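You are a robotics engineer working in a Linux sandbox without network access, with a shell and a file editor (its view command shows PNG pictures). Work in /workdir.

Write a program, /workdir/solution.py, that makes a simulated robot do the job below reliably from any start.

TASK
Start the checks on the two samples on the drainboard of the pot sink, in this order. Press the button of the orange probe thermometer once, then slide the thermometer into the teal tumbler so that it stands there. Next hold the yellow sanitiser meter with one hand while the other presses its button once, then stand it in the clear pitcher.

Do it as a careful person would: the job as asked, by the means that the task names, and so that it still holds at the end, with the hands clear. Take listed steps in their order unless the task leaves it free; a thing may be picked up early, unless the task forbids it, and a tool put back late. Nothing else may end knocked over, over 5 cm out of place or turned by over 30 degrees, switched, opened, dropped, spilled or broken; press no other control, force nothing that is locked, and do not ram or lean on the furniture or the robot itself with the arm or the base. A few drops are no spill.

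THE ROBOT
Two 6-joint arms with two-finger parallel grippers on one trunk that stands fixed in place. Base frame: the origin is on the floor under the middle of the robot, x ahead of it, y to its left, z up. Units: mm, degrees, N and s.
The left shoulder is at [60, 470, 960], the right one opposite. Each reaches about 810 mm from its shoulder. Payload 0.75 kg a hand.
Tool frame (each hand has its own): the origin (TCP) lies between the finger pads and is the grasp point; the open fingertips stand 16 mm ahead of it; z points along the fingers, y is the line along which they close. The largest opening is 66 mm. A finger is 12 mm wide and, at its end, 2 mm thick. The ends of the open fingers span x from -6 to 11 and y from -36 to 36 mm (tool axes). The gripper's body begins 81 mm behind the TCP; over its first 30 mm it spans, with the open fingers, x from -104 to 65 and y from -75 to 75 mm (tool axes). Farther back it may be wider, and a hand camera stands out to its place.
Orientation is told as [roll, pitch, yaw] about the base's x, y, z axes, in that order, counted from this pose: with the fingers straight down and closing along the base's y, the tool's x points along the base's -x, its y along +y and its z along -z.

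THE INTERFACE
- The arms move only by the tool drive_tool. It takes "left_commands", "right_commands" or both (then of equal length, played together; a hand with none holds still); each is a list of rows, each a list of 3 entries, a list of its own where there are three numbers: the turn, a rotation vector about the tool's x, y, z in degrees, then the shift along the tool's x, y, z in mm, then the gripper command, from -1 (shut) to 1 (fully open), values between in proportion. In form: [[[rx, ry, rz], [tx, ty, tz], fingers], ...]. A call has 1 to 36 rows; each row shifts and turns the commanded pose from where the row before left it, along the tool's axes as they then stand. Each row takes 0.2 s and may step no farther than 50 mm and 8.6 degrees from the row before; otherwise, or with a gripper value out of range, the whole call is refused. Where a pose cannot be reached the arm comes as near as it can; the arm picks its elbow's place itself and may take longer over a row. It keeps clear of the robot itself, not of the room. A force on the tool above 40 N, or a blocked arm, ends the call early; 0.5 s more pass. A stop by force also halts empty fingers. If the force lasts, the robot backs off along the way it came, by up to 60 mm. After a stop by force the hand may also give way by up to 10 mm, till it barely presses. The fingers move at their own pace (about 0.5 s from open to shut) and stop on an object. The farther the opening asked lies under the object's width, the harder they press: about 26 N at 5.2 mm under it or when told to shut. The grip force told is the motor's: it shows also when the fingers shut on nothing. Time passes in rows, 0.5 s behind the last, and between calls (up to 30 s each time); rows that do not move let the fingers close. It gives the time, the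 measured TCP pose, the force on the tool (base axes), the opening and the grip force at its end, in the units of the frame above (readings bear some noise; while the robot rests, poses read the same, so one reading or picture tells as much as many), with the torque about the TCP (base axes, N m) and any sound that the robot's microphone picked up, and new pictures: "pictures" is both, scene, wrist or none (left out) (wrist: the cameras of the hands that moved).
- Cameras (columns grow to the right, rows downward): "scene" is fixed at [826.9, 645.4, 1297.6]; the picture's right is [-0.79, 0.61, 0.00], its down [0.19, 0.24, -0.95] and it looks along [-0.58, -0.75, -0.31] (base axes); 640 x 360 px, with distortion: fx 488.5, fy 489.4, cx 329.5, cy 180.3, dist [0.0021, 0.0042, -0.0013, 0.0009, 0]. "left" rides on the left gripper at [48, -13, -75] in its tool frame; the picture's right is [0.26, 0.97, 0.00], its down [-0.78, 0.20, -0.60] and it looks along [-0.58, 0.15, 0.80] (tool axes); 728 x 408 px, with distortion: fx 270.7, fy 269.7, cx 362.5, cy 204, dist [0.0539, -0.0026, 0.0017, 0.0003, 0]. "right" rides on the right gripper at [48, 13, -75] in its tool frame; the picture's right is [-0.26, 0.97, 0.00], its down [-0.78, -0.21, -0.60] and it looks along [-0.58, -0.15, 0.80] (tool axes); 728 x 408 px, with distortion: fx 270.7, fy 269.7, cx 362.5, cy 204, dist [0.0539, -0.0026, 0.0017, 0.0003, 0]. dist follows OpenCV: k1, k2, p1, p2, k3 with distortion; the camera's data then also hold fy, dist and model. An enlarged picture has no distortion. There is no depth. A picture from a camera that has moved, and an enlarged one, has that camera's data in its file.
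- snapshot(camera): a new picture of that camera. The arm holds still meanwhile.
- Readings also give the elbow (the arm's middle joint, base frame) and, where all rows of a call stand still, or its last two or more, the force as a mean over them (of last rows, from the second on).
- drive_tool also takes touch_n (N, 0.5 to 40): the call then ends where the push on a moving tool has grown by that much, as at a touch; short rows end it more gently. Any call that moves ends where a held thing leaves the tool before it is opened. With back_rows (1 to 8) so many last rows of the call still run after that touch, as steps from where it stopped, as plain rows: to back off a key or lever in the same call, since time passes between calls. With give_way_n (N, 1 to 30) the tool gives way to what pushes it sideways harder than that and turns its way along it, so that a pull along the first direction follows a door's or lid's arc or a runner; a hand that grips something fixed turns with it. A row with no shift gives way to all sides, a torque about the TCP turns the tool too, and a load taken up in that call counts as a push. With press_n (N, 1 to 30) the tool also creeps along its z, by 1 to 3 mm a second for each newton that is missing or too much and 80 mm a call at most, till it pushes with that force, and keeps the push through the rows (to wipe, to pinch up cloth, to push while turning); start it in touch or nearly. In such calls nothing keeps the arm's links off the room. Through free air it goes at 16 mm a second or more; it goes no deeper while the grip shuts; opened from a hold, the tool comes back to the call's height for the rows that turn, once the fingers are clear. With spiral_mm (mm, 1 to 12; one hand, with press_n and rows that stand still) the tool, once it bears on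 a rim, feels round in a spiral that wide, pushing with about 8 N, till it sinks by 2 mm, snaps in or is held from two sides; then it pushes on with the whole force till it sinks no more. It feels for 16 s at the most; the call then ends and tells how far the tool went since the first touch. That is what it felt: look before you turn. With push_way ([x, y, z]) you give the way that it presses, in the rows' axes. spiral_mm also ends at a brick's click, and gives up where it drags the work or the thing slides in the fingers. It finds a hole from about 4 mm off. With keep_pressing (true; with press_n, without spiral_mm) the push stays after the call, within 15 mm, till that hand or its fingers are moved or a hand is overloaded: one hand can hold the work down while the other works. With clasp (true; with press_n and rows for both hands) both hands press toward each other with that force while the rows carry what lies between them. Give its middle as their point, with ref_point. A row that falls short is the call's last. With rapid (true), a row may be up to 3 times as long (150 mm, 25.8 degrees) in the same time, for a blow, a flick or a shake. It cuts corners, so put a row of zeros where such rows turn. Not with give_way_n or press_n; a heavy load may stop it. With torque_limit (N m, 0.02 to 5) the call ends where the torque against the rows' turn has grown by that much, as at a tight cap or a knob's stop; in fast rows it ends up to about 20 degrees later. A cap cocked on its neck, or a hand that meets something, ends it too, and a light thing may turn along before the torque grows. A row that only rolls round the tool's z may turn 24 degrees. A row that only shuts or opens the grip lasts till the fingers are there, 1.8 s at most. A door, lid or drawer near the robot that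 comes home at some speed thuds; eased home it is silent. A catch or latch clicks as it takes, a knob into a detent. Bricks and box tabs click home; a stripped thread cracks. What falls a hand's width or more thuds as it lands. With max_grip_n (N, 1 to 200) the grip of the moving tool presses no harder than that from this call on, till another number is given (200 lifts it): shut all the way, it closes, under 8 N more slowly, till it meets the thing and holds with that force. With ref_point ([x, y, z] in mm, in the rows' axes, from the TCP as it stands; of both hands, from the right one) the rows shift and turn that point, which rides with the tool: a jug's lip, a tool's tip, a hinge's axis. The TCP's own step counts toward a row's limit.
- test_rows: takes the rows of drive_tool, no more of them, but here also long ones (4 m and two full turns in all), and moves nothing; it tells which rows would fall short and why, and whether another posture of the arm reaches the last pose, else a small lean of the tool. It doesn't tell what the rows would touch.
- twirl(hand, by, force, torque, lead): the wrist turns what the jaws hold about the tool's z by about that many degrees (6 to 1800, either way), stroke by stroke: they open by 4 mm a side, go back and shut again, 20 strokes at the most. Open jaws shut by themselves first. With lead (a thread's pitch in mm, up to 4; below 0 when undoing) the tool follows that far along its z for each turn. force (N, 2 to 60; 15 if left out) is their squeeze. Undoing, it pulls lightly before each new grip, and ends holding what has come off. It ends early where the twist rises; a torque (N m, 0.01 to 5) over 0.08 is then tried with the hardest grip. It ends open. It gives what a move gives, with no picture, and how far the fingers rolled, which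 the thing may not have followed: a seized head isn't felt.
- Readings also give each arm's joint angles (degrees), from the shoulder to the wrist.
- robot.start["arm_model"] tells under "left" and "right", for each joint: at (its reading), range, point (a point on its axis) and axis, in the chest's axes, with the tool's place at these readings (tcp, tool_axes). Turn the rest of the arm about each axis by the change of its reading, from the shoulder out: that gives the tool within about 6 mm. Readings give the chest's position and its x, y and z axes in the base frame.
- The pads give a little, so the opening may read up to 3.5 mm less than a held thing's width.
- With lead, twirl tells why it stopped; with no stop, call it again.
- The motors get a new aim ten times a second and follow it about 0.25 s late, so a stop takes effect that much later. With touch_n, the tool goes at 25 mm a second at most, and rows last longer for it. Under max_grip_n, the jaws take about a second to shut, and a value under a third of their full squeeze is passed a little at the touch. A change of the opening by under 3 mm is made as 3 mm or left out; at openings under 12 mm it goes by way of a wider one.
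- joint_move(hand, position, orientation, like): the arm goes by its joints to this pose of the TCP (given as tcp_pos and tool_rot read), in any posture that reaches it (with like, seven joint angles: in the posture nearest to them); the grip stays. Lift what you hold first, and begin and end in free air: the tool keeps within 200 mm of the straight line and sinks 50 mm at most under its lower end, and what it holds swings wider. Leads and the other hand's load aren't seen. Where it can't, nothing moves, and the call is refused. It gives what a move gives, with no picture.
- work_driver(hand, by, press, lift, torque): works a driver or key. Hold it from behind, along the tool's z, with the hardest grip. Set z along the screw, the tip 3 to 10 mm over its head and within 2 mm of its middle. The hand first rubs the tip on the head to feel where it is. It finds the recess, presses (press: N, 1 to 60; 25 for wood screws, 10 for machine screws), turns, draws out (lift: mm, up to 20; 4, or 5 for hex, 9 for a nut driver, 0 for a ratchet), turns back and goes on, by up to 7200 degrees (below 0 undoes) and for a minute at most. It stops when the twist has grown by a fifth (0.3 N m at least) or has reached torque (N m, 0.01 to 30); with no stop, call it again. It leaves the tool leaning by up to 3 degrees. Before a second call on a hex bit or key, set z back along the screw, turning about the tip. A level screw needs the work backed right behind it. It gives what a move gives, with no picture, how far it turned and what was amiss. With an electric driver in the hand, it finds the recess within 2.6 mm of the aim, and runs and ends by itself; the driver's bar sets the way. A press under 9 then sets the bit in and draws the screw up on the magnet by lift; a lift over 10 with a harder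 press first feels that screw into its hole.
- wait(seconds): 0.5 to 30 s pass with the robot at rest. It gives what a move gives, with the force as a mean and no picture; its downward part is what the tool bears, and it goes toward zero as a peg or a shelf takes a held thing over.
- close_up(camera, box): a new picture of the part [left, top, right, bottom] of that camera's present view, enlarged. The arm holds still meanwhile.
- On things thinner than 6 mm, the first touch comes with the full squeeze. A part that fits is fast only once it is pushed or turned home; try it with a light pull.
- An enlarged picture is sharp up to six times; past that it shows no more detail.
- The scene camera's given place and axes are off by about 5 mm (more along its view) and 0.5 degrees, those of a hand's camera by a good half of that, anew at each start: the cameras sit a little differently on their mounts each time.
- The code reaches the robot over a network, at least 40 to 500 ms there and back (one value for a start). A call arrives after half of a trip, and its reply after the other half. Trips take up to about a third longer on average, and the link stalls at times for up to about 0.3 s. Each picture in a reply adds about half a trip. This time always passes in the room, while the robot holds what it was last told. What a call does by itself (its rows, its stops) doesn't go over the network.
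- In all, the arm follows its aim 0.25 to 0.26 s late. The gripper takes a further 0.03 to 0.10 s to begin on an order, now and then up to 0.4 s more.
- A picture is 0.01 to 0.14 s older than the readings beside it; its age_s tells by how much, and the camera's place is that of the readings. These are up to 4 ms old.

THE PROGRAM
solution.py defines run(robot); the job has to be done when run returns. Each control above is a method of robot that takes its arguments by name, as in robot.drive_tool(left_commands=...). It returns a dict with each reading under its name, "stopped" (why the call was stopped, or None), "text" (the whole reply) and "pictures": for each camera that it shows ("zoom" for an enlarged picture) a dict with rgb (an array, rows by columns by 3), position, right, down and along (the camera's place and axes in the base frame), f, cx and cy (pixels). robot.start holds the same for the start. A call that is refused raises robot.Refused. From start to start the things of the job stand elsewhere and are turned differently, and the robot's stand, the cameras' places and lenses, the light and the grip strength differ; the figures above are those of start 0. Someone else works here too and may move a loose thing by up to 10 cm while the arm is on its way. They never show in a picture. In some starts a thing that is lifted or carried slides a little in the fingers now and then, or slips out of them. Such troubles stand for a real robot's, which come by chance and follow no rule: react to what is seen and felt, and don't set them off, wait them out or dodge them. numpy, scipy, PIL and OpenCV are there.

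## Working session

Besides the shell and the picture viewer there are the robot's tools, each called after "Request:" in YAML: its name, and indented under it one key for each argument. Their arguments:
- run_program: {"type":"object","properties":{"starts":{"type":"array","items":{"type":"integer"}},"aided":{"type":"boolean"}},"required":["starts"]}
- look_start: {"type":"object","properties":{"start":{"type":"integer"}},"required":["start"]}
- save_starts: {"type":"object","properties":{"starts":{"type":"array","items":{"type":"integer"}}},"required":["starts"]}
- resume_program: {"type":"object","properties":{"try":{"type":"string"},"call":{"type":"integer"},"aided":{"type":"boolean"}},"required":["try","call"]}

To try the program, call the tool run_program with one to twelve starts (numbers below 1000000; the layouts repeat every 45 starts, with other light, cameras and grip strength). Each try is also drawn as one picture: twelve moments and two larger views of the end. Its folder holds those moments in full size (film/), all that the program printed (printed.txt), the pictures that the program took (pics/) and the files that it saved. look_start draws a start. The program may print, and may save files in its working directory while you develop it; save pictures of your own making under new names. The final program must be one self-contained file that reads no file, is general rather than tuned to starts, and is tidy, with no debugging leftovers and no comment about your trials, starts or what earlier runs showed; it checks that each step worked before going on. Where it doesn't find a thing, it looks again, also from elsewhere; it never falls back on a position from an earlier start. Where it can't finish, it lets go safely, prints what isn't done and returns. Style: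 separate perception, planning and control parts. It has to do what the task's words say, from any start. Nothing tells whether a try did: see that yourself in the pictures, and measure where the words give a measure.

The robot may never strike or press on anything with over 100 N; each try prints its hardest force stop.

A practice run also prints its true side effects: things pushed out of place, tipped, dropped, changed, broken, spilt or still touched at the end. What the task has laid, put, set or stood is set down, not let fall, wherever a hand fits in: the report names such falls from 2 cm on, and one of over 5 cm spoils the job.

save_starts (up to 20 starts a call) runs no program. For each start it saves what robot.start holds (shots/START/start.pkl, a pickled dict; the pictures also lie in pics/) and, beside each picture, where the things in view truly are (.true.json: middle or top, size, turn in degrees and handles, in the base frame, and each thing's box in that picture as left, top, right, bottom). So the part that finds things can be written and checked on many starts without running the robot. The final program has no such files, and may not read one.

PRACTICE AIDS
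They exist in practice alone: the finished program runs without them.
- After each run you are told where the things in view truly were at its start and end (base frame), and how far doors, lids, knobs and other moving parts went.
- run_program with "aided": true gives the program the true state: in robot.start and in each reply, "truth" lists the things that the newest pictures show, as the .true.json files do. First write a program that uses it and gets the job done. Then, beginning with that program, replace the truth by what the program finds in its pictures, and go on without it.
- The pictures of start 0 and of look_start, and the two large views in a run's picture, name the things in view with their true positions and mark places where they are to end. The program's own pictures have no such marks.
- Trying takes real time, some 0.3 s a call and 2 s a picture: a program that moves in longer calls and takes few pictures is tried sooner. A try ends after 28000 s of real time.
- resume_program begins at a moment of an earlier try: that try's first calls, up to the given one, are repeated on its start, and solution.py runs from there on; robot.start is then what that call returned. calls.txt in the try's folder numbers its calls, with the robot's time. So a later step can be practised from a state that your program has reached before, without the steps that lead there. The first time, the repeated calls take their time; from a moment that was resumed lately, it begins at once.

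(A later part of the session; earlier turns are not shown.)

```bash
cd /workdir/dev; ls; wc -l src/*; cat src/a_model.py
```

```text
D.pkl
boards.pkl
build.sh
debug.py
e1.py
e2.py
e3.py
e4.py
log.sh
m.png
m0.png
m2.png
mkdata.py
mont.py
moves.py
rec.py
scenes0.png
scenes1.png
scenes2.png
show.py
src
src_v1
summ.py
survey.pkl
t1.py
t10.py
t11.py
t12.py
t13.py
t14.py
t15.py
t2.py
t20.py
t21.py
t22.py
t23.py
t24.py
t25.py
t26.py
t27.py
t28.py
t29.py
t3.py
t30.py
t31.py
t32.py
t33.py
t34.py
t35.py
t36.py
t37.py
t4.py
t40.py
t5.py
t6.py
t7.py
t8.py
t9.py
top.py
top2.py
v1.py
x1.py
x2.py
x3.py
xlib.py
  298 src/a_model.py
  390 src/b_see.py
  248 src/c_world.py
  428 src/d_plan.py
  104 src/e_ctl.py
  323 src/f_job.py
 1791 total
"""Start the checks on the two samples on the drainboard.

The thermometer's button is pressed and the thermometer is stood in the tumbler. Then one hand
holds the meter up while the other presses its button, and the meter is stood in the pitcher.

Parts: models, perception, planning, control, job. Units are mm and degrees. A pose is a 4 x 4
matrix in the base frame; most geometric functions also take stacks of poses.
"""
from copy import deepcopy
from dataclasses import dataclass
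from functools import cached_property, partial
from itertools import product

import cv2
import numpy as np
from scipy.sparse.csgraph import dijkstra
from scipy.spatial.distance import cdist
from scipy.spatial.transform import Rotation

# ======================================================================================
# Models: geometry, the robot and the things
# ======================================================================================

X, Y, Z = 0, 1, 2
UP = np.array([0.0, 0.0, 1.0])


def pose(axes=None, origin=(0, 0, 0)):
    axes, origin = np.eye(3) if axes is None else np.asarray(axes), np.asarray(origin, float)
    T = np.zeros(np.broadcast_shapes(axes.shape[:-2], origin.shape[:-1]) + (4, 4))
    T[..., :3, :3], T[..., :3, 3], T[..., 3, 3] = axes, origin, 1
    return T


def shift(x=0, y=0, z=0):
    return pose(origin=np.stack(np.broadcast_arrays(x, y, z), -1))


def turn(axis, degrees):
    angle = np.radians(degrees)
    i, j = (axis + 1) % 3, (axis + 2) % 3
    T = np.tile(np.eye(4), np.shape(angle) + (1, 1))
    T[..., i, i] = T[..., j, j] = np.cos(angle)
    T[..., j, i], T[..., i, j] = np.sin(angle), -np.sin(angle)
    return T


def inverse(T):
    axes = np.swapaxes(T[..., :3, :3], -1, -2)
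    return pose(axes, -(axes @ T[..., :3, 3:])[..., 0])


def carry(T, points):
    """Points given in the frame T, in the frame that T is given in."""
    return np.asarray(points, float) @ np.swapaxes(T[..., :3, :3], -1, -2) + T[..., None, :3, 3]


def place(T, point=(0, 0, 0)):
    return carry(T, [point])[..., 0, :]


def nudge(T, step):
    """T shifted by step[:3] and turned by the rotation vector step[3:], in its own axes."""
    return T @ pose(Rotation.from_rotvec(step[3:], degrees=True).as_matrix(), step[:3])


def offset(A, B):
    """The step that nudges A into B."""
    T = inverse(A) @ B
    return np.r_[T[:3, 3], Rotation.from_matrix(T[:3, :3]).as_rotvec(degrees=True)]


def heading(T):
    """The direction of a frame's x axis seen from above."""
    return np.degrees(np.arctan2(T[..., Y, X], T[..., X, X]))


def roll_toward(direction, step=90):
    """The turn about x, in whole steps, that brings the z axis nearest to a direction."""
    return step * np.round(np.degrees(np.arctan2(-direction[Y], direction[Z])) / step)


def length(vectors):
    return np.linalg.norm(vectors, axis=-1)


def between(value, limits):
    return limits[0] < value < limits[1]


def grid(*axes):
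    """Every combination of the given values, as one flat array for each axis."""
    return [a.ravel().astype(float) for a in np.meshgrid(*axes, indexing="ij")]


def ring(radius, z, x=0.0, count=24):
    angle = np.linspace(0, 2 * np.pi, count, endpoint=False)
    return np.c_[x + radius * np.cos(angle), radius * np.sin(angle), np.full(count, z)]


def resample(line, count):
    knots = np.linspace(0, len(line) - 1, count)
    return np.stack([np.interp(knots, range(len(line)), column) for column in np.transpose(line)], -1)


def jacobian(function, size, step=0.02):
    return np.stack([(function(e) - function(-e)) / (2 * step) for e in np.eye(size) * step], -1)


# --- The robot ---

SIDE = {"left": 1, "right": -1}
OTHER = {"left": "right", "right": "left"}
UPPER_ARM, FOREARM, HAND_LENGTH = (60.0, 0.0, 300.0), 300.0, 200.0
MAX_OPENING = 66.0
FINGERTIP = (3.7, 0.0, 16.0)


def shoulder(hand):
    return np.array([60.0, 470.0 * SIDE[hand], 960.0])


def arm_frames(hand, q):
    """The frames of the elbow and the tool at the joint angles q."""
    q, side = np.asarray(q, float), SIDE[hand]
    elbow = (shift(*shoulder(hand)) @ turn(Z, -side * q[..., 0]) @ turn(Y, q[..., 1])
             @ shift(*UPPER_ARM) @ turn(Y, q[..., 2]))
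    tool = (elbow @ shift(z=FOREARM) @ turn(Z, -side * q[..., 3]) @ turn(Y, q[..., 4])
            @ turn(Z, -side * q[..., 5]) @ shift(z=HAND_LENGTH))
    return elbow, tool


def tool_pose(hand, q):
    return arm_frames(hand, q)[1]


def joint_angles(hand, tool):
    """The joint angles for a tool pose, with elbow up and wrist bent down; NaN out of reach."""
    wrist = place(tool, (0, 0, -HAND_LENGTH)) - shoulder(hand)
    upper, crook = length(UPPER_ARM), np.arctan2(UPPER_ARM[X], UPPER_ARM[Z])
    cosine = (length(wrist) ** 2 - upper ** 2 - FOREARM ** 2) / (2 * upper * FOREARM)
    bend = np.arccos(np.where(abs(cosine) <= 1, cosine, np.nan))
    swing = np.arctan2(wrist[..., Y], wrist[..., X])
    lean = (np.arctan2(length(wrist[..., :2]), wrist[..., Z])
            - np.arctan2(FOREARM * np.sin(bend), upper + FOREARM * np.cos(bend)))
    M = turn(Y, -np.degrees(lean + bend)) @ turn(Z, -np.degrees(swing)) @ tool
    side = SIDE[hand]
    return np.degrees(np.stack([
        -side * swing, lean - crook, bend + crook,
        -side * np.arctan2(M[..., 1, 2], M[..., 0, 2]), np.arccos(np.clip(M[..., 2, 2], -1, 1)),
        -side * np.arctan2(M[..., 2, 1], -M[..., 2, 0])], -1))


def camera_mount(hand):
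    """A hand's camera in its tool frame, as built: axes right, down, along."""
    side = SIDE[hand]
    axes = np.array([[0.256 * side, 0.967, 0.0], [-0.776, 0.206 * side, -0.596],
                     [-0.577, 0.153 * side, 0.803]]).T
    return pose(Rotation.from_matrix(axes).as_matrix(), (48.3, -13.0 * side, -75.0))


def finger_balls(opening):
    """Balls (x, y, z, radius) that cover the fingers."""
    finger = [(3.5, 1, 12, 4), (3, 2, 4, 7), (1, 5, -8, 11), (0, 10, -24, 16), (-14, 12, -40, 14),
              (16, 12, -36, 14), (0, 12, -60, 21)]
    return np.array([(x, s * (opening / 2 + y), z, r) for s in (-1, 1) for x, y, z, r in finger])


def body_balls(hand):
    """Balls that cover the gripper's rail, its two camera housings and the wrist."""
    side = SIDE[hand]
    rail = [(x, y, -92, 20) for x in (-13, 13) for y in (-59, -30, 0, 30, 59)]
    housing = [(x, y, z, 23) for x, z in ((-94, -104), (-68, -117)) for y in (-10, 10)]
    camera = [(55, -13 * side, -86, 14), (37, -13 * side, -92, 12)]
    wrist = [(-42, 0, -120, 18), (0, 0, -125, 35), (0, 0, -162, 34), (0, 0, -200, 36)]
    return np.array(rail + housing + camera + wrist, float)


def arm_balls(hand, q, opening):
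    """Centres and radii of balls that cover the whole arm: fingers, gripper, links."""
    elbow, tool = arm_frames(hand, q)
    gripper = np.r_[finger_balls(opening), body_balls(hand)]
    forearm = carry(elbow, [(0, 0, z) for z in range(0, 261, 43)])
    base = shoulder(hand)
    upper = base + (place(elbow) - base)[..., None, :] * np.linspace(0.1, 0.85, 5)[:, None]
    centres = np.concatenate([carry(tool, gripper[:, :3]), forearm, upper], -2)
    return centres, np.r_[gripper[:, 3], [36] * 7, [48] * 5]


FINGER_BALL_COUNT = len(finger_balls(0))


def finger_hulls(opening):
    """Sets of points whose convex hulls just contain the fingers."""
    blade = [(16.5, -2.5, 10, 1.5), (-21, -18, 16, 17)]
    root = [(-20, -18, 16, 17), (-29, -24, 28, 22), (-72, -28, 24, 26)]
    return [np.array([(x, s * (opening / 2 + y), z) for z, low, high, outer in sections
                      for x in (low, high) for y in (-0.5, outer)])
            for s in (-1, 1) for sections in (blade, root)]


def finger_outlines(hand):
    """The outlines of the open fingertips as the hand's camera sees them, in the tool frame."""
    near = [(11.9, -49.1, -8), (9.0, -33.3, 16), (-1.4, -33.2, 16), (-14.4, -36.9, -16)]
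    far = [(-14.5, 36.5, -20), (-1.5, 32.8, 16), (8.7, 32.8, 16), (13.3, 44.8, -8)]
    return (np.array([near, far]) * (1, SIDE[hand], 1))[:, ::SIDE[hand]]


# --- The things ---

# The board's frame lies in its front left corner, under the middle of its rolled rims; x runs to
# the back and y to the left. The sink begins at its right edge, and other things stand at its back.
BOARD_Z, BOARD_WIDTH, FREE_DEPTH = 893.0, 605.0, 360.0
RIM_HEIGHT, RIM_RADIUS = 32.0, 19.0

# An instrument's frame lies in the middle of its body: x runs from the probe to the button's
# end, z out of the face with the button and the display.
BODY = np.array([60.0, 19.0, 11.0])
KEY_TOP = (35.0, 0.0, 23.0)
DISPLAY_X = -25.0

# A vessel's frame lies in the middle of its foot, z up; the pitcher's handle is on its x.
VESSEL_FLOOR = 4.0
HANDLE = np.array([(65, 0, 152), (90, 0, 153), (103, 0, 146), (112, 0, 132), (116, 0, 112),
                   (115, 0, 90), (110, 0, 67), (100, 0, 49), (86, 0, 35), (64, 0, 28)], float)
HANDLE_RADIUS = 7.5
SPOUT = (-70.0, 0.0, 165.0)


@dataclass(frozen=True)
class Shape:
    """A convex part. colour is 1 where it has the thing's colour, -1 where it is a patch
    without that colour, and 0 where it only hides other outlines."""
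    points: np.ndarray
    colour: int
    samples: int


@dataclass(frozen=True)
class Instrument:
    name: str
    colour: str
    tip_x: float
    probe_radius: float

    @cached_property
    def shapes(self):
        a, b = np.radians(grid(range(0, 91, 18), range(0, 91, 18)))
        corner = BODY - (8, 8, 8.3) + 8 * np.c_[np.cos(a) * np.cos(b), np.sin(a) * np.cos(b), np.sin(b)]
        body = np.concatenate([corner * signs for signs in product((-1, 1), repeat=3)])
        x, top = KEY_TOP[X], KEY_TOP[Z]
        bezel = np.r_[ring(10.4, 11, x), ring(10.4, 15.2, x)]
        key = np.r_[ring(7.7, 12, x), ring(7.7, top - 1.8, x), ring(6.2, top - 0.3, x)]
        display = np.c_[tuple(grid((DISPLAY_X - 10.3, DISPLAY_X + 10.3), (-17, 17), (10.5, 12.4)))]
        radius = self.probe_radius + 1
        probe = np.r_[ring(radius, -BODY[X] + 1), ring(radius, self.tip_x)][:, ::-1]
        return [Shape(body, 1, 120), Shape(bezel, -1, 30), Shape(key, -1, 24),
                Shape(display, -1, 40), Shape(probe, 0, 0)]

    @cached_property
    def balls(self):
        body = [(x, y, 0, 13) for x in (-49, -25, 0, 25, 49) for y in (-8, 8)]
        radius = self.probe_radius + 1
        probe = [(x, 0, 0, radius) for x in np.linspace(self.tip_x + radius, -70, 7)]
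        return np.array(body + probe + [(KEY_TOP[X], 0, 15, 9)], float)

    @cached_property
    def footprint(self):
        return np.array([(self.tip_x, 0, 0)] + [BODY * (x, y, 0) for x in (-1, 1) for y in (-1, 1)])


@dataclass(frozen=True)
class Vessel:
    """coloured gives the coloured part's (radius, z) at both ends. rest tells how far off the
    middle an instrument is let go: at its tip, and the other way at the rim."""
    name: str
    colour: str
    radius: float
    height: float
    coloured: tuple
    rest: tuple

    @cached_property
    def shapes(self):
        return [Shape(np.concatenate([ring(r, z, count=36) for r, z in self.coloured]), 1, 100)]

    @cached_property
    def footprint(self):
        return ring(self.coloured[0][0], 0, count=8)


THERMOMETER = Instrument("thermometer", "orange", tip_x=-175.0, probe_radius=2.0)
METER = Instrument("meter", "yellow", tip_x=-183.0, probe_radius=6.5)
TUMBLER = Vessel("tumbler", "teal", 38.0, 125.0, coloured=((28.5, 1), (38, 125)), rest=(14, 16))
PITCHER = Vessel("pitcher", "pink", 64.0, 167.0, coloured=((51, 4), (54, 54)), rest=(24, 38))
THINGS = (TUMBLER, THERMOMETER, METER, PITCHER)
```

```bash
cd /workdir/dev; cat src/c_world.py
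```

```text
# --- What is known ---

def given_pose(picture):
    axes = np.c_[picture["right"], picture["down"], picture["along"]]
    return pose(Rotation.from_matrix(axes).as_matrix(), picture["position"])


class World:
    """A Kalman filter over the scene camera's error, each arm's joint offsets, the play that is
    left at each hand, and the things' poses. A held thing's pose is kept in its hand's frame."""

    PARTS = ("scene", "left joints", "right joints", "left", "right") + THINGS
    SCENE_SPREAD = (5, 5, 8, 0.5, 0.5, 0.5)
    JOINT_SPREAD = (2, 1.5, 2, 5, 2.5, 3)
    PLAY_SPREAD = np.array([2, 2, 2, 1, 1, 1.0])
    RESTING_SPREAD = (150, 150, 0.3, 0.3, 0.3, 60)
    LAID_SPREAD = (8, 8, 0.3, 0.3, 0.3, 6)
    STANDING_SPREAD = (6, 14, 14, 25, 7, 7)
    HELD_SPREAD = (8, 1, 6, 4, 12, 3)
    SURPRISE = 25.0

    def __init__(self, start):
        self.scene_pose = given_pose(start["pictures"]["scene"])
        self.mounts = {hand: camera_mount(hand) for hand in SIDE}
        self.readings, self.openings, self.anchors, self.holders = {}, {}, {}, {}
        self.handle_scores = np.zeros(len(HANDLE_YAWS))
        self.standing, self.doubted = set(), set()
        self.board, self.free_depth = shift(250, 450, BOARD_Z), FREE_DEPTH
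        self.state = np.zeros(6 * len(self.PARTS))
        self.covariance = np.zeros((len(self.state),) * 2)
        self.restart("scene", self.SCENE_SPREAD)
        for hand in SIDE:
            self.restart(f"{hand} joints", self.JOINT_SPREAD)
            self.restart(hand, self.PLAY_SPREAD)
        self.note(start)

    def part(self, name):
        first = 6 * self.PARTS.index(name)
        return slice(first, first + 6)

    def restart(self, name, spread, kept=0.0):
        """Forget one part of the state, all but the share kept."""
        part = self.part(name)
        self.state[part] *= kept
        self.covariance[part] *= kept
        self.covariance[:, part] *= kept
        self.covariance[part, part] += np.diag(np.square(spread)) * (1 - kept ** 2)

    def note(self, reply):
        """Take in the readings of a reply."""
        for hand in SIDE:
            reading = np.delete(np.array(reply[f"{hand}_joint angles"], float), 2)
            travel = length(reading - self.readings.get(hand, reading))
            self.restart(hand, self.PLAY_SPREAD, kept=np.exp(-travel / 120))
            self.readings[hand], self.openings[hand] = reading, reply[f"{hand}_gripper_width"]

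    def put(self, thing, T, spread, holder=None):
        self.holders[thing] = holder
        self.anchors[thing] = inverse(self.tool(holder)) @ T if holder else T
        self.restart(thing, spread)

    def put_on_board(self, thing, T, spread=RESTING_SPREAD):
        if isinstance(thing, Vessel):
            resting = shift(T[X, 3], T[Y, 3], BOARD_Z)
        else:
            resting = shift(T[X, 3], T[Y, 3], BOARD_Z + BODY[Z]) @ turn(Z, heading(T))
        if thing is PITCHER:
            self.handle_scores[:] = 0
        self.put(thing, resting, spread)
        self.standing.discard(thing)

    def drop(self, thing):
        self.anchors.pop(thing, None)
        self.holders.pop(thing, None)
        self.standing.discard(thing)

    def missing(self):
        return [thing for thing in THINGS if thing not in self.anchors or thing in self.doubted]

    def inset(self, points):
        """How far points lie inside the board's rims and the sink's edge."""
        x, y, _ = np.moveaxis(carry(inverse(self.board), points), -1, 0)
        return np.min([x, -y, y + BOARD_WIDTH], 0)

    def angles(self, hand):
        return self.readings[hand] + self.state[self.part(f"{hand} joints")]

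    def solve(self, hand, tools):
        return joint_angles(hand, tools @ inverse(nudge(np.eye(4), self.state[self.part(hand)])))

    def tool(self, hand, step=0.0):
        state = self.state + step
        q = self.readings[hand] + state[self.part(f"{hand} joints")]
        return nudge(tool_pose(hand, q), state[self.part(hand)])

    def camera(self, name, step=0.0):
        if name in SIDE:
            return self.tool(name, step) @ self.mounts[name]
        return nudge(self.scene_pose, (self.state + step)[self.part(name)])

    def pose(self, thing, step=0.0):
        T = nudge(self.anchors[thing], (self.state + step)[self.part(thing)])
        return self.tool(self.holders[thing], step) @ T if self.holders[thing] else T

    def load(self, hand):
        return next((thing for thing, holder in self.holders.items() if holder == hand), None)

    def grasp(self, thing):
        """The holding tool's pose in the thing's frame."""
        return inverse(self.pose(thing)) @ self.tool(self.holders[thing])

    def handle_yaws(self, lead):
        """The ways in which the pitcher's handle may point: those within lead of the likeliest."""
        return HANDLE_YAWS[self.handle_scores >= self.handle_scores.max() - lead]

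    def _misses(self, camera, thing, seen, step):
        """How a pose in a camera's frame differs from what the state foretells."""
        misses = offset(self.camera(camera, step) @ seen, self.pose(thing, step))
        return misses[:5] if isinstance(thing, Vessel) else misses

    def guesses(self, camera, thing, count=800):
        """Poses at which this camera may see the thing, the likeliest first."""
        T = self.pose(thing)
        seen = inverse(self.camera(camera)) @ T
        slopes = jacobian(lambda step: self._misses(camera, thing, seen, step), len(self.state))
        spread = slopes @ self.covariance @ slopes.T + np.eye(len(slopes))
        steps = np.random.default_rng(0).multivariate_normal(np.zeros(len(slopes)), spread, count)
        steps = np.pad(steps, ((0, 0), (0, 6 - len(slopes)))) * np.linspace(0, 1.7, count)[:, None] ** 0.5
        return T @ pose(Rotation.from_rotvec(steps[:, 3:], degrees=True).as_matrix(), steps[:, :3])

    def observe(self, camera, thing, sighting, check_only=False):
        """Take in a sighting unless it conflicts with the state, and say whether it agrees."""
        seen, step = inverse(self.camera(camera)) @ sighting.pose, np.zeros(len(self.state))
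        for _ in range(2):
            slopes = jacobian(lambda more: self._misses(camera, thing, seen, step + more), len(step))
            misses = self._misses(camera, thing, seen, step) - slopes @ step
            noise = sighting.covariance[:len(misses), :len(misses)]
            weights = np.linalg.inv(slopes @ self.covariance @ slopes.T + noise)
            gain = self.covariance @ slopes.T @ weights
            step = -gain @ misses
        agrees = misses @ weights @ misses < self.SURPRISE
        if agrees and not check_only:
            keep = np.eye(len(step)) - gain @ slopes
            self.state += step
            self.covariance = keep @ self.covariance @ keep.T + gain @ noise @ gain.T
        return agrees


class Eyes:
    """Takes pictures and brings the world up to date with them."""

    FIT_SPREAD = np.array([30, 30, 30, 15, 15, 15.0])

    def __init__(self, robot, world):
        self.robot, self.world = robot, world
        self.pictures = {}
        self.mount_support = dict.fromkeys(SIDE, 0.4)

    def look(self, camera, things=THINGS, check_only=False):
        """Take a picture; return those of the things that it shows."""
        picture = self.pictures[camera] = self.robot.snapshot(camera=camera)["pictures"][camera]
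        if camera in SIDE:
            self._check_mount(camera, picture)
        view = View(picture, np.eye(4))
        return {thing for thing in things if self._find(camera, view, thing, check_only)}

    def magnify(self, thing):
        """Look at a thing whose place is roughly known in an enlarged scene picture."""
        whole = View(self.pictures["scene"], self.world.camera("scene"))
        middle = place(self.world.pose(thing)) + UP * (thing.height / 2 if isinstance(thing, Vessel) else 0)
        half = np.minimum(np.array([16 / 9, 1]) * (125 if thing is PITCHER else 95) * whole.scale(middle),
                          whole.size / 2)
        centre = np.clip(whole.pixels(middle), half, whole.size - half)
        box = [int(edge) for edge in np.r_[centre - half, centre + half]]
        picture = self.robot.close_up(camera="scene", box=box)["pictures"]["zoom"]
        return self._find("scene", View(picture, np.eye(4)), thing, False)

    def overlook(self):
        """Look with all three cameras, and find the board round the things."""
        world = self.world
        for camera in ("left", "right", "scene"):
            self.look(camera)
        views = [self._view(camera, View(picture, np.eye(4))) for camera, picture in self.pictures.items()]
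        footprints = np.concatenate([carry(world.pose(thing), thing.footprint) for thing in THINGS])
        world.board = find_board(views, footprints)
        world.free_depth = max(FREE_DEPTH, carry(inverse(world.board), footprints)[:, X].max() + 60)

    def _check_mount(self, hand, picture):
        if self.world.openings[hand] > MAX_OPENING - 0.5 and self.mount_support[hand] < 0.8:
            moved, support = fit_camera_shift(View(picture, camera_mount(hand)), hand)
            if support > self.mount_support[hand] and length(moved) < 12:
                self.mount_support[hand] = support
                self.world.mounts[hand] = shift(*moved) @ camera_mount(hand)

    def _view(self, camera, view, thing=None):
        """Place the view, and mark in it what the arms and the things in front of this one hide."""
        world = self.world
        view.pose, view.hidden[:] = world.camera(camera), 0
        far = view.depth(place(world.pose(thing))) if thing in world.anchors else np.inf
        for hand in SIDE:
            if hand == camera:
                for hull in finger_hulls(world.openings[hand]):
                    view.hide_hull(carry(world.tool(hand), hull))
            else:
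                centres, radii = arm_balls(hand, world.angles(hand), world.openings[hand])
                nearer = view.depth(centres) < far + 15
                view.hide_balls(centres[nearer], radii[nearer] + 2)
        for other in world.anchors.keys() - {thing, PITCHER}:
            if view.depth(place(world.pose(other))) < far + 60 * isinstance(thing, Vessel):
                for shape in other.shapes:
                    view.hide_hull(carry(world.pose(other), shape.points))
        return view

    def _find(self, camera, view, thing, check_only):
        """Fit the thing where it is expected. If it isn't there, find where it has gone."""
        world, sighting, fresh = self.world, None, not check_only
        self._view(camera, view, thing)
        if thing in world.anchors:
            spread = self.FIT_SPREAD * ((1, 1, 1, 0.4, 0.4, 0.05) if isinstance(thing, Vessel) else 1)
            sighting = best_fit(view, thing, world.guesses(camera, thing), spread)
        if not (sighting and world.observe(camera, thing, sighting, check_only)):
            fresh = True
            if not self._find_anew(camera, view, thing, sighting):
                return False
        world.doubted.discard(thing)
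        if thing is PITCHER and fresh:
            world.handle_scores += handle_scores(self._view(camera, view, thing), world.pose(thing))
        return True

    def _find_anew(self, camera, view, thing, nearby):
        """Give up a thing's old pose if the picture clearly shows it in another."""
        world, holder = self.world, self.world.holders.get(thing)
        sure = (0.4 if thing is PITCHER else 0.6) * (thing not in world.missing())
        if nearby and nearby.quality > sure and (holder or thing in world.standing):
            world.put(thing, nearby.pose, world.HELD_SPREAD if holder else world.STANDING_SPREAD, holder)
            return world.observe(camera, thing, nearby)
        if holder:
            return False
        sighting = max(filter(None, (nearby, find_on_board(view, thing))), key=lambda s: s.quality, default=None)
        if not sighting or sighting.quality < sure:
            return False
        trial = deepcopy(world)
        trial.put_on_board(thing, sighting.pose)
        if not trial.observe(camera, thing, sighting):
            return False
        world.put_on_board(thing, sighting.pose)
        return world.observe(camera, thing, sighting)
```

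```bash
cd /workdir/dev; cat src/d_plan.py
```

```text
# ======================================================================================
# Planning
# ======================================================================================

# Outside the easy range friction grows or the wrist nears its straight position.
JOINT_RANGE = np.array([(-50, 125), (-80, 65), (42, 145), (-158, 158), (15, 115), (-164, 164)]).T
EASY_RANGE = np.array([(-30, 110), (-60, 50), (62, 130), (-120, 120), (32, 100), (-140, 140)]).T
JOINT_WEIGHTS = np.array([1, 1, 1, 0.5, 0.5, 0.5])
RISE = (0, -11, 5, 0, 0, 0)
CLUTTER_HEIGHT = 112.0
TRAVEL_ROOM = 12.0
CLOSE, OVER_KEY, LIFT, WITHDRAW = 35.0, 12.0, 40.0, 70.0
GRASP_OPENING = 54.0

# The poses of a way to an instrument: well off, just short of it, in contact, and raised.
OFF, NEAR, AT, RAISED = range(4)


class Trouble(Exception):
    """A step could not be planned or did not go as planned. blamed is the hand, if any, whose
    present pose is better not tried again."""

    def __init__(self, message, blamed=None):
        super().__init__(message)
        self.blamed = blamed


def strain(q):
    """A cost for postures near the joints' limits; infinite beyond them."""
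    beyond = np.maximum((q - EASY_RANGE[0]) / (JOINT_RANGE[0] - EASY_RANGE[0]),
                        (q - EASY_RANGE[1]) / (JOINT_RANGE[1] - EASY_RANGE[1])).clip(0)
    return np.where((beyond <= 1).all(-1), (beyond ** 2).sum(-1), np.inf)


def tightness(room):
    """A cost for narrow gaps; the obstacles' margins may be used up, but at a high price."""
    return np.where(room > -6, 2 * (1 - room / 18).clip(0) ** 2 - 0.7 * room.clip(None, 0), np.inf)


def ball_gaps(points, balls):
    """The distance from each point to the nearest of the balls."""
    gaps = cdist(points.reshape(-1, 3), balls[:, :3]) - balls[:, 3]
    return gaps.min(1, initial=np.inf).reshape(points.shape[:-1])


def placed(T, balls, margin=0.0):
    return np.c_[carry(T, balls[:, :3]), balls[:, 3] + margin]


def load_balls(thing, grasp):
    return placed(inverse(grasp), thing.balls)


def partner_margins(count):
    return np.where(np.arange(count) < FINGER_BALL_COUNT, 0, 15)


def lookouts(hand):
    """High poses from which a hand's camera overlooks the board. The first is the hand's home."""
    places = ((290, 350, -55), (300, 120, -20), (420, 330, -90), (300, 330, 0))
    return [shift(x, y * SIDE[hand], 1210) @ turn(Z, yaw * SIDE[hand]) @ turn(Y, 155) for x, y, yaw in places]


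class Space:
    """The room that one arm has. Each obstacle is grown by the least gap to be kept from it."""

    def __init__(self, world, hand, skip=None, partner=None):
        """partner: the other arm's joint angles, if that arm is to count as an obstacle."""
        self.world, self.hand = world, hand
        self.cylinders, self.balls = [(0, 0, 70, 3000)], np.array([(*shoulder(OTHER[hand]), 100)])
        self.doubtful = np.zeros((0, 4))
        for thing in world.anchors.keys() - {world.load(hand), skip}:
            T = world.pose(thing)
            if isinstance(thing, Vessel):
                self.cylinders.append((T[X, 3], T[Y, 3], thing.radius + 8, T[Z, 3] + thing.height + 6))
            else:
                self.add(placed(T, thing.balls, 14 if thing in world.standing else 3))
        if PITCHER in world.anchors:
            self.add(self._handle(0.05))
            self.doubtful = self._handle(0.3)
        if partner is not None:
            centres, radii = arm_balls(OTHER[hand], partner, world.openings[OTHER[hand]])
            self.add(np.c_[centres, radii + partner_margins(len(radii))])

    def _handle(self, lead):
        frames = self.world.pose(PITCHER) @ turn(Z, self.world.handle_yaws(lead))
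        points = carry(frames, np.r_[HANDLE[1:-1], [SPOUT]]).reshape(-1, 3)
        return np.c_[points, np.full(len(points), HANDLE_RADIUS + 9)]

    def add(self, balls):
        self.balls = np.r_[self.balls, balls]

    def _gaps(self, points, radii, low):
        """The gap round each ball. For low balls the board's level top does not count, and a
        doubtful obstacle never blocks."""
        x, y, z = np.moveaxis(carry(inverse(self.world.board), points), -1, 0)
        aside = np.where((x > 0) & (y < 0), np.minimum(x, -y), np.hypot(x.clip(None, 0), y.clip(0)))
        gaps = [np.where(low, np.inf, z - 8), np.hypot(aside, (z - RIM_HEIGHT).clip(0)) - RIM_RADIUS - 2,
                np.maximum(self.world.free_depth - x, z - CLUTTER_HEIGHT), ball_gaps(points, self.balls),
                np.maximum(ball_gaps(points, self.doubtful), radii)]
        for cx, cy, radius, top in self.cylinders:
            out, up = length(points[..., :2] - (cx, cy)) - radius, points[..., Z] - top
            gaps.append(np.hypot(out.clip(0), up.clip(0)) + np.maximum(out, up).clip(None, 0))
        return np.min(gaps, 0) - radii

    def gaps(self, q, opening, load=None, working=True):
        """The gaps round the balls of the arm and of its load (given in the tool frame). At
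        work, the fingers and the load may come down to the board."""
        centres, radii = arm_balls(self.hand, q, opening)
        gaps = self._gaps(centres, radii, working & (np.arange(len(radii)) < FINGER_BALL_COUNT))
        if load is None:
            return gaps
        carried = carry(tool_pose(self.hand, q), load[:, :3])
        return np.concatenate([gaps, self._gaps(carried, load[:, 3], working)], -1)

    def reach(self, tools):
        """Joint angles and strain for sequences of tool poses that the arm is to pass through."""
        q = self.world.solve(self.hand, tools)
        smooth = (abs(np.diff(q, axis=-2)) < 50).all((-1, -2))
        return q, np.where(smooth, strain(q).max(-1), np.inf)

    def effort(self, tools):
        """A cost for the way from the arm's present posture to each tool pose."""
        moves = self.world.solve(self.hand, tools) - self.world.angles(self.hand)
        return np.nan_to_num(length(moves * JOINT_WEIGHTS) / 120)

    def costs(self, tools, opening, load=None):
        """The cost of each sequence of tool poses."""
        q, costs = self.reach(tools)
        able = np.isfinite(costs)
        if able.any():
            costs[able] += tightness(self.gaps(q[able], opening, load).min((-1, -2)))
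        return costs

    def best(self, tools, preferences, opening, load=None):
        """The cost and index of the best sequence; obstacles are checked only as far as needed."""
        bounds = self.reach(tools)[1] + preferences
        order, best = np.argsort(bounds), (np.inf, 0)
        for batch in np.split(order, range(32, len(order), 32)):
            if not bounds[batch[0]] < best[0]:
                break
            costs = self.costs(tools[batch], opening, load) + preferences[batch]
            best = min(best, (costs.min(), batch[costs.argmin()]))
        return best


def plan_travel(world, hand, goal):
    """Joint angles to pass through on a free way to the goal angles. If it can be done, a held
    instrument stays over the board."""
    space, thing = Space(world, hand, partner=world.angles(OTHER[hand])), world.load(hand)
    load = load_balls(thing, world.grasp(thing)) if thing else None
    ends, random = np.array([world.angles(hand), goal]), np.random.default_rng(0)

    def gaps(q):
        return space.gaps(q, world.openings[hand], load, working=False)

    def gaps_over_board(q):
        return np.c_[gaps(q), world.inset(place(tool_pose(hand, q) @ inverse(world.grasp(thing)))) - 40]

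    searches = [(gaps_over_board, 12), (gaps_over_board, 25)] if thing else [(gaps, 12)]
    for measure, scatter in searches + [(gaps, 25), (gaps, 45)]:
        nodes = ends[0] + random.uniform(-0.5, 1.5, (300, 1)).clip(0, 1) * (ends[1] - ends[0])
        nodes += scatter * (random.normal(size=nodes.shape) * (0.8, 0.6, 0.8, 1, 1, 1) + (0, -1, 0, 0, 0, 0))
        route = free_route(ends, nodes[np.isfinite(strain(nodes))], measure)
        if route is not None:
            return route
    raise Trouble(f"no free way for the {hand} hand", hand)


def free_route(ends, nodes, gaps):
    """The shortest route between two postures over the given ones, or None. Near its ends the
    gaps may be as narrow as they are there."""
    end_gaps = gaps(ends)

    def free(a, b):
        q = np.linspace(a, b, int(abs(b - a).max() / 2) + 2)
        needed = (end_gaps - 2 + 0.3 * cdist(q, ends)[..., None]).min(1)
        return (gaps(q) >= np.minimum(needed, TRAVEL_ROOM)).all()

    nodes = np.r_[ends, nodes[gaps(nodes).min(-1) > TRAVEL_ROOM + 5][:100]]
    steps, checked = cdist(nodes * JOINT_WEIGHTS, nodes * JOINT_WEIGHTS) + 10, set()
    for _ in range(300):
        before = dijkstra(steps, indices=1, return_predecessors=True)[1]
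        if before[0] < 0:
            break
        route = [0]
        while route[-1] != 1:
            route.append(before[route[-1]])
        for a, b in zip(route, route[1:]):
            if (a, b) not in checked and not free(nodes[a], nodes[b]):
                steps[a, b] = steps[b, a] = np.inf
                break
            checked.add((a, b))
        else:
            return nodes[route[1:]]
    return None


# --- Ways to touch an instrument ---

@dataclass
class Contacts:
    """Ways for a hand to come at an instrument, in its frame, with their costs for each hand."""
    ways: np.ndarray
    costs: dict
    opening: float


def ways_to(tools, up=UP, over=0.0, lift=LIFT):
    """The ways to these tool poses. They come in along the fingers, raised by over."""
    return np.stack([pose(origin=(over + 40) * up) @ tools @ shift(z=-45),
                     pose(origin=over * up) @ tools @ shift(z=-CLOSE),
                     tools, pose(origin=lift * up) @ tools], -3)


def presses():
    """The shut fingers' ways to the button; their lowest corner comes down on its middle."""
    tilt, lean, spin = grid((0, 15, 30, 43, 55), range(0, 360, 15), range(0, 360, 20))
    tilt, lean, spin = (a[(tilt > 0) | (lean == 0)] for a in (tilt, lean, spin))
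    tools = turn(Z, lean) @ turn(Y, tilt) @ turn(Z, spin) @ turn(X, 180)
    lowest = FINGERTIP + np.tanh(-4 * tools[:, Z, :3]) * (4.5, 1.5, 0)
    ways = ways_to(shift(*KEY_TOP) @ tools @ pose(origin=-lowest), over=OVER_KEY, lift=OVER_KEY)
    return Contacts(ways, dict.fromkeys(SIDE, (tilt / 40) ** 2), 0.0)


def astride(tilt, flip, lean):
    """Tool poses whose fingertips stand astride the origin, across the x axis. A tilt above zero
    puts the hand toward +x, a lean to one side. Without a flip its camera looks toward -x."""
    return turn(X, lean) @ turn(Y, tilt) @ turn(Z, flip) @ turn(X, 180) @ shift(*np.negative(FINGERTIP))


def grasp_poses(along, tilt, flip, lean=0.0):
    """Grasps across an instrument's body, as deep as the board lets the fingertips go."""
    rise = 6 * abs(np.sin(np.radians(tilt))) + (GRASP_OPENING / 2 * abs(np.sin(np.radians(lean))) - 3).clip(0)
    return shift(along, 0, 4.5 - BODY[Z] + rise) @ astride(tilt, flip, lean)


def pinches(thing, T):
    """Ways to pinch the probe of an instrument that lies at T, to drag it by."""
    along, tilt, flip, lean = grid((-110, -135, -160), range(-40, 41, 20), (0, 180), (0, -15, 15, -27, 27, -38, 38))
    tools = shift(along) @ turn(X, roll_toward(T[Z], 1) + lean) @ shift(z=-4) @ astride(tilt, flip, 0)
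    costs = ((along + 110) / 70) ** 2 + (tilt / 50) ** 2 + (lean / 28) ** 2 * thing.probe_radius / 2
    return Contacts(ways_to(tools, T[Z, :3], lift=0), dict.fromkeys(SIDE, costs), 2 * thing.probe_radius + 17)


def insertions(thing, vessel):
    """Ways into a vessel, as the instrument's poses in the vessel's frame, and their costs.
    Each ends leaning close to the rim, toward the button's side or away from it."""
    facing, side, first_lean = grid(range(0, 360, 15), (-1, 1), (0, -15, -30, -45))
    share = np.linspace(0, 1, 5)
    last_lean = side * np.degrees(np.arctan2(sum(vessel.rest), vessel.height - VESSEL_FLOOR))
    lean = first_lean[:, None] + np.outer(last_lean - first_lean, share)
    tip = shift(np.outer(side * vessel.rest[0], share), 0,
                np.linspace(vessel.height + 30, VESSEL_FLOOR + 2, len(share)))
    poses = turn(Z, facing)[:, None] @ tip @ turn(Y, -90 - lean) @ shift(-thing.tip_x)
    return poses, ((last_lean - first_lean) / 35) ** 2


def grasp_roll(grasp):
    """From which of its faces an instrument is held, as a turn about its x from the button's."""
    return roll_toward(-grasp[:3, Z])


class Planner:
    """Chooses hands, grasps and poses from what the world holds. All choices are made by cost;
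    an infinite one stands for what can't be done."""

    ALONG, TILT, FLIP = grid((-42, -25, -8, 10, 28, 44), range(-50, 51, 10), (0, 180))
    GRASPS = grasp_poses(ALONG, TILT, FLIP)
    GRASP_COSTS = ((ALONG + 5) / 50) ** 2 + (TILT / 45) ** 2
    PRESSES = presses()

    def __init__(self, world):
        self.world = world
        self.shunned = []

    def shun(self, hand):
        """Keep away from the hand's present pose in later choices."""
        self.shunned.append((hand, self.world.tool(hand)))

    def _dislike(self, hand, tools):
        costs = np.zeros(len(tools))
        for other, T in self.shunned:
            cosine = (np.einsum("nij,ij->n", tools[:, :3, :3], T[:3, :3]) - 1) / 2
            costs += 3 * (other == hand) * (cosine > 0.93) * (length(place(tools) - place(T)) < 110)
        return costs

    def _upper_face(self, thing):
        held = self.world.holders[thing]
        return grasp_roll(self.world.grasp(thing)) if held else roll_toward(self.world.pose(thing)[Z])

    # --- What a grasp is good for ---

    def insertion(self, thing, vessel, hand, grasp):
        """The cost of the best way into the vessel with this grasp, and its poses."""
        world, space = self.world, Space(self.world, hand, thing)
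        poses, costs = insertions(thing, vessel)
        poses = poses @ turn(X, -grasp_roll(grasp))
        tools = world.pose(vessel) @ poses @ grasp
        costs = costs + self._dislike(hand, tools[:, 0])
        costs += tools[:, 0, Z, X] < 0  # The hand's camera sees the vessel only from the upper side.
        costs += (1 - world.inset(place(world.pose(vessel) @ poses[:, 0])) / 70).clip(0, 2) / 2
        if world.holders[thing] == hand:
            costs += space.effort(tools[:, 0]) / 2
        tools = np.concatenate([tools, tools[:, -1:] @ shift(z=-WITHDRAW)], 1)
        cost, index = space.best(tools, costs, GRASP_OPENING)
        return cost, poses[index]

    def presses_beside(self, holder, grasp):
        """The presses, with the cost of the room that a hand with this grasp leaves for each."""
        gripper = np.r_[finger_balls(0), body_balls(OTHER[holder])]
        holding = np.r_[finger_balls(2 * BODY[Y]), body_balls(holder)]
        holding = placed(grasp, holding, partner_margins(len(holding)))
        gaps = ball_gaps(carry(self.PRESSES.ways[:, NEAR:AT + 1], gripper[:, :3]), holding) - gripper[:, 3]
        costs = self.PRESSES.costs[OTHER[holder]] + tightness(gaps.min((1, 2)))
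        return Contacts(self.PRESSES.ways, {OTHER[holder]: costs}, 0.0)

    def holding_cost(self, hand, grasp):
        """The cost of a grasp for holding an instrument while its button is pressed."""
        lever = place(grasp, FINGERTIP)[X] - KEY_TOP[X]
        return np.sort(self.presses_beside(hand, grasp).costs[OTHER[hand]])[20] + (lever / 35) ** 2

    def prospects(self, thing, outlook):
        """What each grasp will cost each hand in the next step; outlook tells that for one."""
        grasps = turn(X, self._upper_face(thing)) @ self.GRASPS
        return {hand: np.array([outlook(hand, grasp) if along > -10 else np.inf
                                for along, grasp in zip(self.ALONG, grasps)]) for hand in SIDE}

    def least(self, prospects):
        return min((self.GRASP_COSTS + costs).min() for costs in prospects.values())

    def picks(self, thing, prospects, other_way=np.inf):
        """Grasps on a lying instrument. One that suits the next step badly is still good for
        taking it elsewhere, at the cost other_way. For a long reach the hand may lean a little."""
        index, lean = grid(range(len(self.GRASPS)), (0, -8, 8, -15, 15))
        index, face = index.astype(int), turn(X, self._upper_face(thing))
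        ways = face @ ways_to(grasp_poses(self.ALONG[index], self.TILT[index], self.FLIP[index], lean))
        costs = self.GRASP_COSTS[index] + (lean / 10) ** 2
        return Contacts(ways, {hand: costs + prospects[hand][index].clip(None, other_way) for hand in SIDE},
                        GRASP_OPENING)

    # --- Where to go ---

    def choose(self, thing, contacts):
        """The cost, hand and way of the best contact with the instrument where it now is."""
        world, best = self.world, (np.inf, None, None)
        holder, tools = world.holders[thing], world.pose(thing) @ contacts.ways
        for hand in sorted(contacts.costs.keys() - {holder}):
            space = Space(world, hand, thing, world.angles(holder) if holder else None)
            costs = contacts.costs[hand] + self._dislike(hand, tools[:, NEAR]) + space.effort(tools[:, OFF]) / 4
            cost, index = space.best(tools, costs, contacts.opening)
            if cost < best[0]:
                best = cost, hand, contacts.ways[index]
        return best

    def withdrawal(self, hand):
        """Tool poses that take the fingers back off a thing, as far as the way is free."""
        tools = self.world.tool(hand) @ shift(z=-np.arange(15, 61, 15))
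        free = np.isfinite(Space(self.world, hand).costs(tools[:, None], self.world.openings[hand]))
        return tools[np.logical_and.accumulate(free)]

    def _stage(self, thing, hand, poses, moves, costs, contacts, kept=False):
        """Of the poses to which a hand can bring an instrument, each by a sequence of moves, the
        index of the best for the contacts that follow. If kept, the hand stays on it meanwhile."""
        world, space = self.world, Space(self.world, hand, thing)
        few = {name: np.argsort(way_costs)[:40] for name, way_costs in contacts.costs.items()}
        outline = carry(poses, thing.footprint)
        depth, present = (carry(inverse(world.board), points)[..., X].max(-1)
                          for points in (outline, carry(world.pose(thing), thing.footprint)))
        safe = (world.inset(outline).min(-1) > 35) & (depth < max(FREE_DEPTH, present - 20))
        costs = costs + length(place(poses) - place(world.pose(thing))) / 300
        costs += space.effort(moves[:, 0]) + self._dislike(hand, moves[:, -1])
        likely = np.flatnonzero(safe)
        likely = likely[np.argsort(costs[likely] + space.reach(moves[likely])[1])[:2000]]

        def least(name, count):
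            tools = poses[likely, None, None] @ contacts.ways[few[name][:count], :AT + 1:AT]
            return (Space(world, name).reach(tools)[1] + contacts.costs[name][few[name][:count]]).min(1)

        ahead = np.min([least(name, 40) for name in few], 0)
        order = np.argsort(costs[likely] + space.reach(moves[likely])[1] + ahead)[:600]
        likely, ahead = likely[order], ahead[order]
        load = load_balls(thing, inverse(poses[0]) @ moves[0, -1])
        costs = costs[likely] + space.costs(moves[likely], max(world.openings[hand], GRASP_OPENING * (not kept)), load)
        best = np.inf, None
        for k in np.argsort(costs + ahead)[:80]:
            if not costs[k] + ahead[k] < best[0]:
                break
            partner = world.solve(hand, moves[likely[k], -1]) if kept else None
            cost = costs[k] + min(Space(world, name, thing, partner).best(
                poses[likely[k]] @ contacts.ways[ways], contacts.costs[name][ways], contacts.opening)[0]
                for name, ways in few.items())
            if cost < best[0]:
                best = cost, likely[k]
        if best[1] is None:
            raise Trouble(f"the {hand} hand finds no place for the {thing.name}", hand)
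        self.last_cost = best[0]
        return best[1]

    def meeting(self, thing):
        """The tool pose at which to hold an instrument, low over the board, for its press."""
        hand, grasp = self.world.holders[thing], self.world.grasp(thing)
        x, y, z, yaw, pitch, roll = grid((100, 160, 220), range(-500, -50, 55), (55, 95, 150),
                                         range(0, 360, 20), (-20, 0, 20), range(-90, 91, 30))
        poses = self.world.board @ shift(x, y, z) @ turn(Z, yaw) @ turn(Y, pitch) @ turn(X, roll)
        costs = z / 100 + (pitch / 40) ** 2 + (roll / 80) ** 2 + 2 * (z < 60) * (pitch != 0)
        moves = (poses @ grasp)[:, None]
        return moves[self._stage(thing, hand, poses, moves, costs, self.presses_beside(hand, grasp), kept=True), 0]

    def laying(self, thing, contacts):
        """The pose at which to lay a held instrument down for the contacts that follow."""
        hand, grasp = self.world.holders[thing], self.world.grasp(thing)
        face = turn(X, -grasp_roll(grasp))
        height = -min(carry(face, shape.points)[:, Z].min() for shape in thing.shapes)
        x, y, yaw = grid(range(70, 311, 30), range(-550, -50, 30), range(0, 360, 15))
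        poses = self.world.board @ shift(x, y, height) @ turn(Z, yaw) @ face
        moves = ways_to(poses @ grasp)[:, (RAISED, OFF, NEAR, AT)]
        return poses[self._stage(thing, hand, poses, moves, np.zeros(len(poses)), contacts)]

    def dragging(self, thing, hand, pinch, contacts):
        """The poses through which to drag a pinched instrument for the contacts that follow."""
        T = self.world.pose(thing)
        pivot = pose(origin=place(T @ pinch, FINGERTIP))
        x, y, yaw = (np.outer(a, np.linspace(0.25, 1, 5))
                     for a in grid(range(-150, 151, 25), range(-150, 151, 25), range(-90, 91, 15)))
        paths = pivot @ shift(x, y) @ turn(Z, yaw) @ inverse(pivot) @ T
        return paths[self._stage(thing, hand, paths[:, -1], paths @ pinch, abs(yaw[:, -1]) / 150, contacts)]
```

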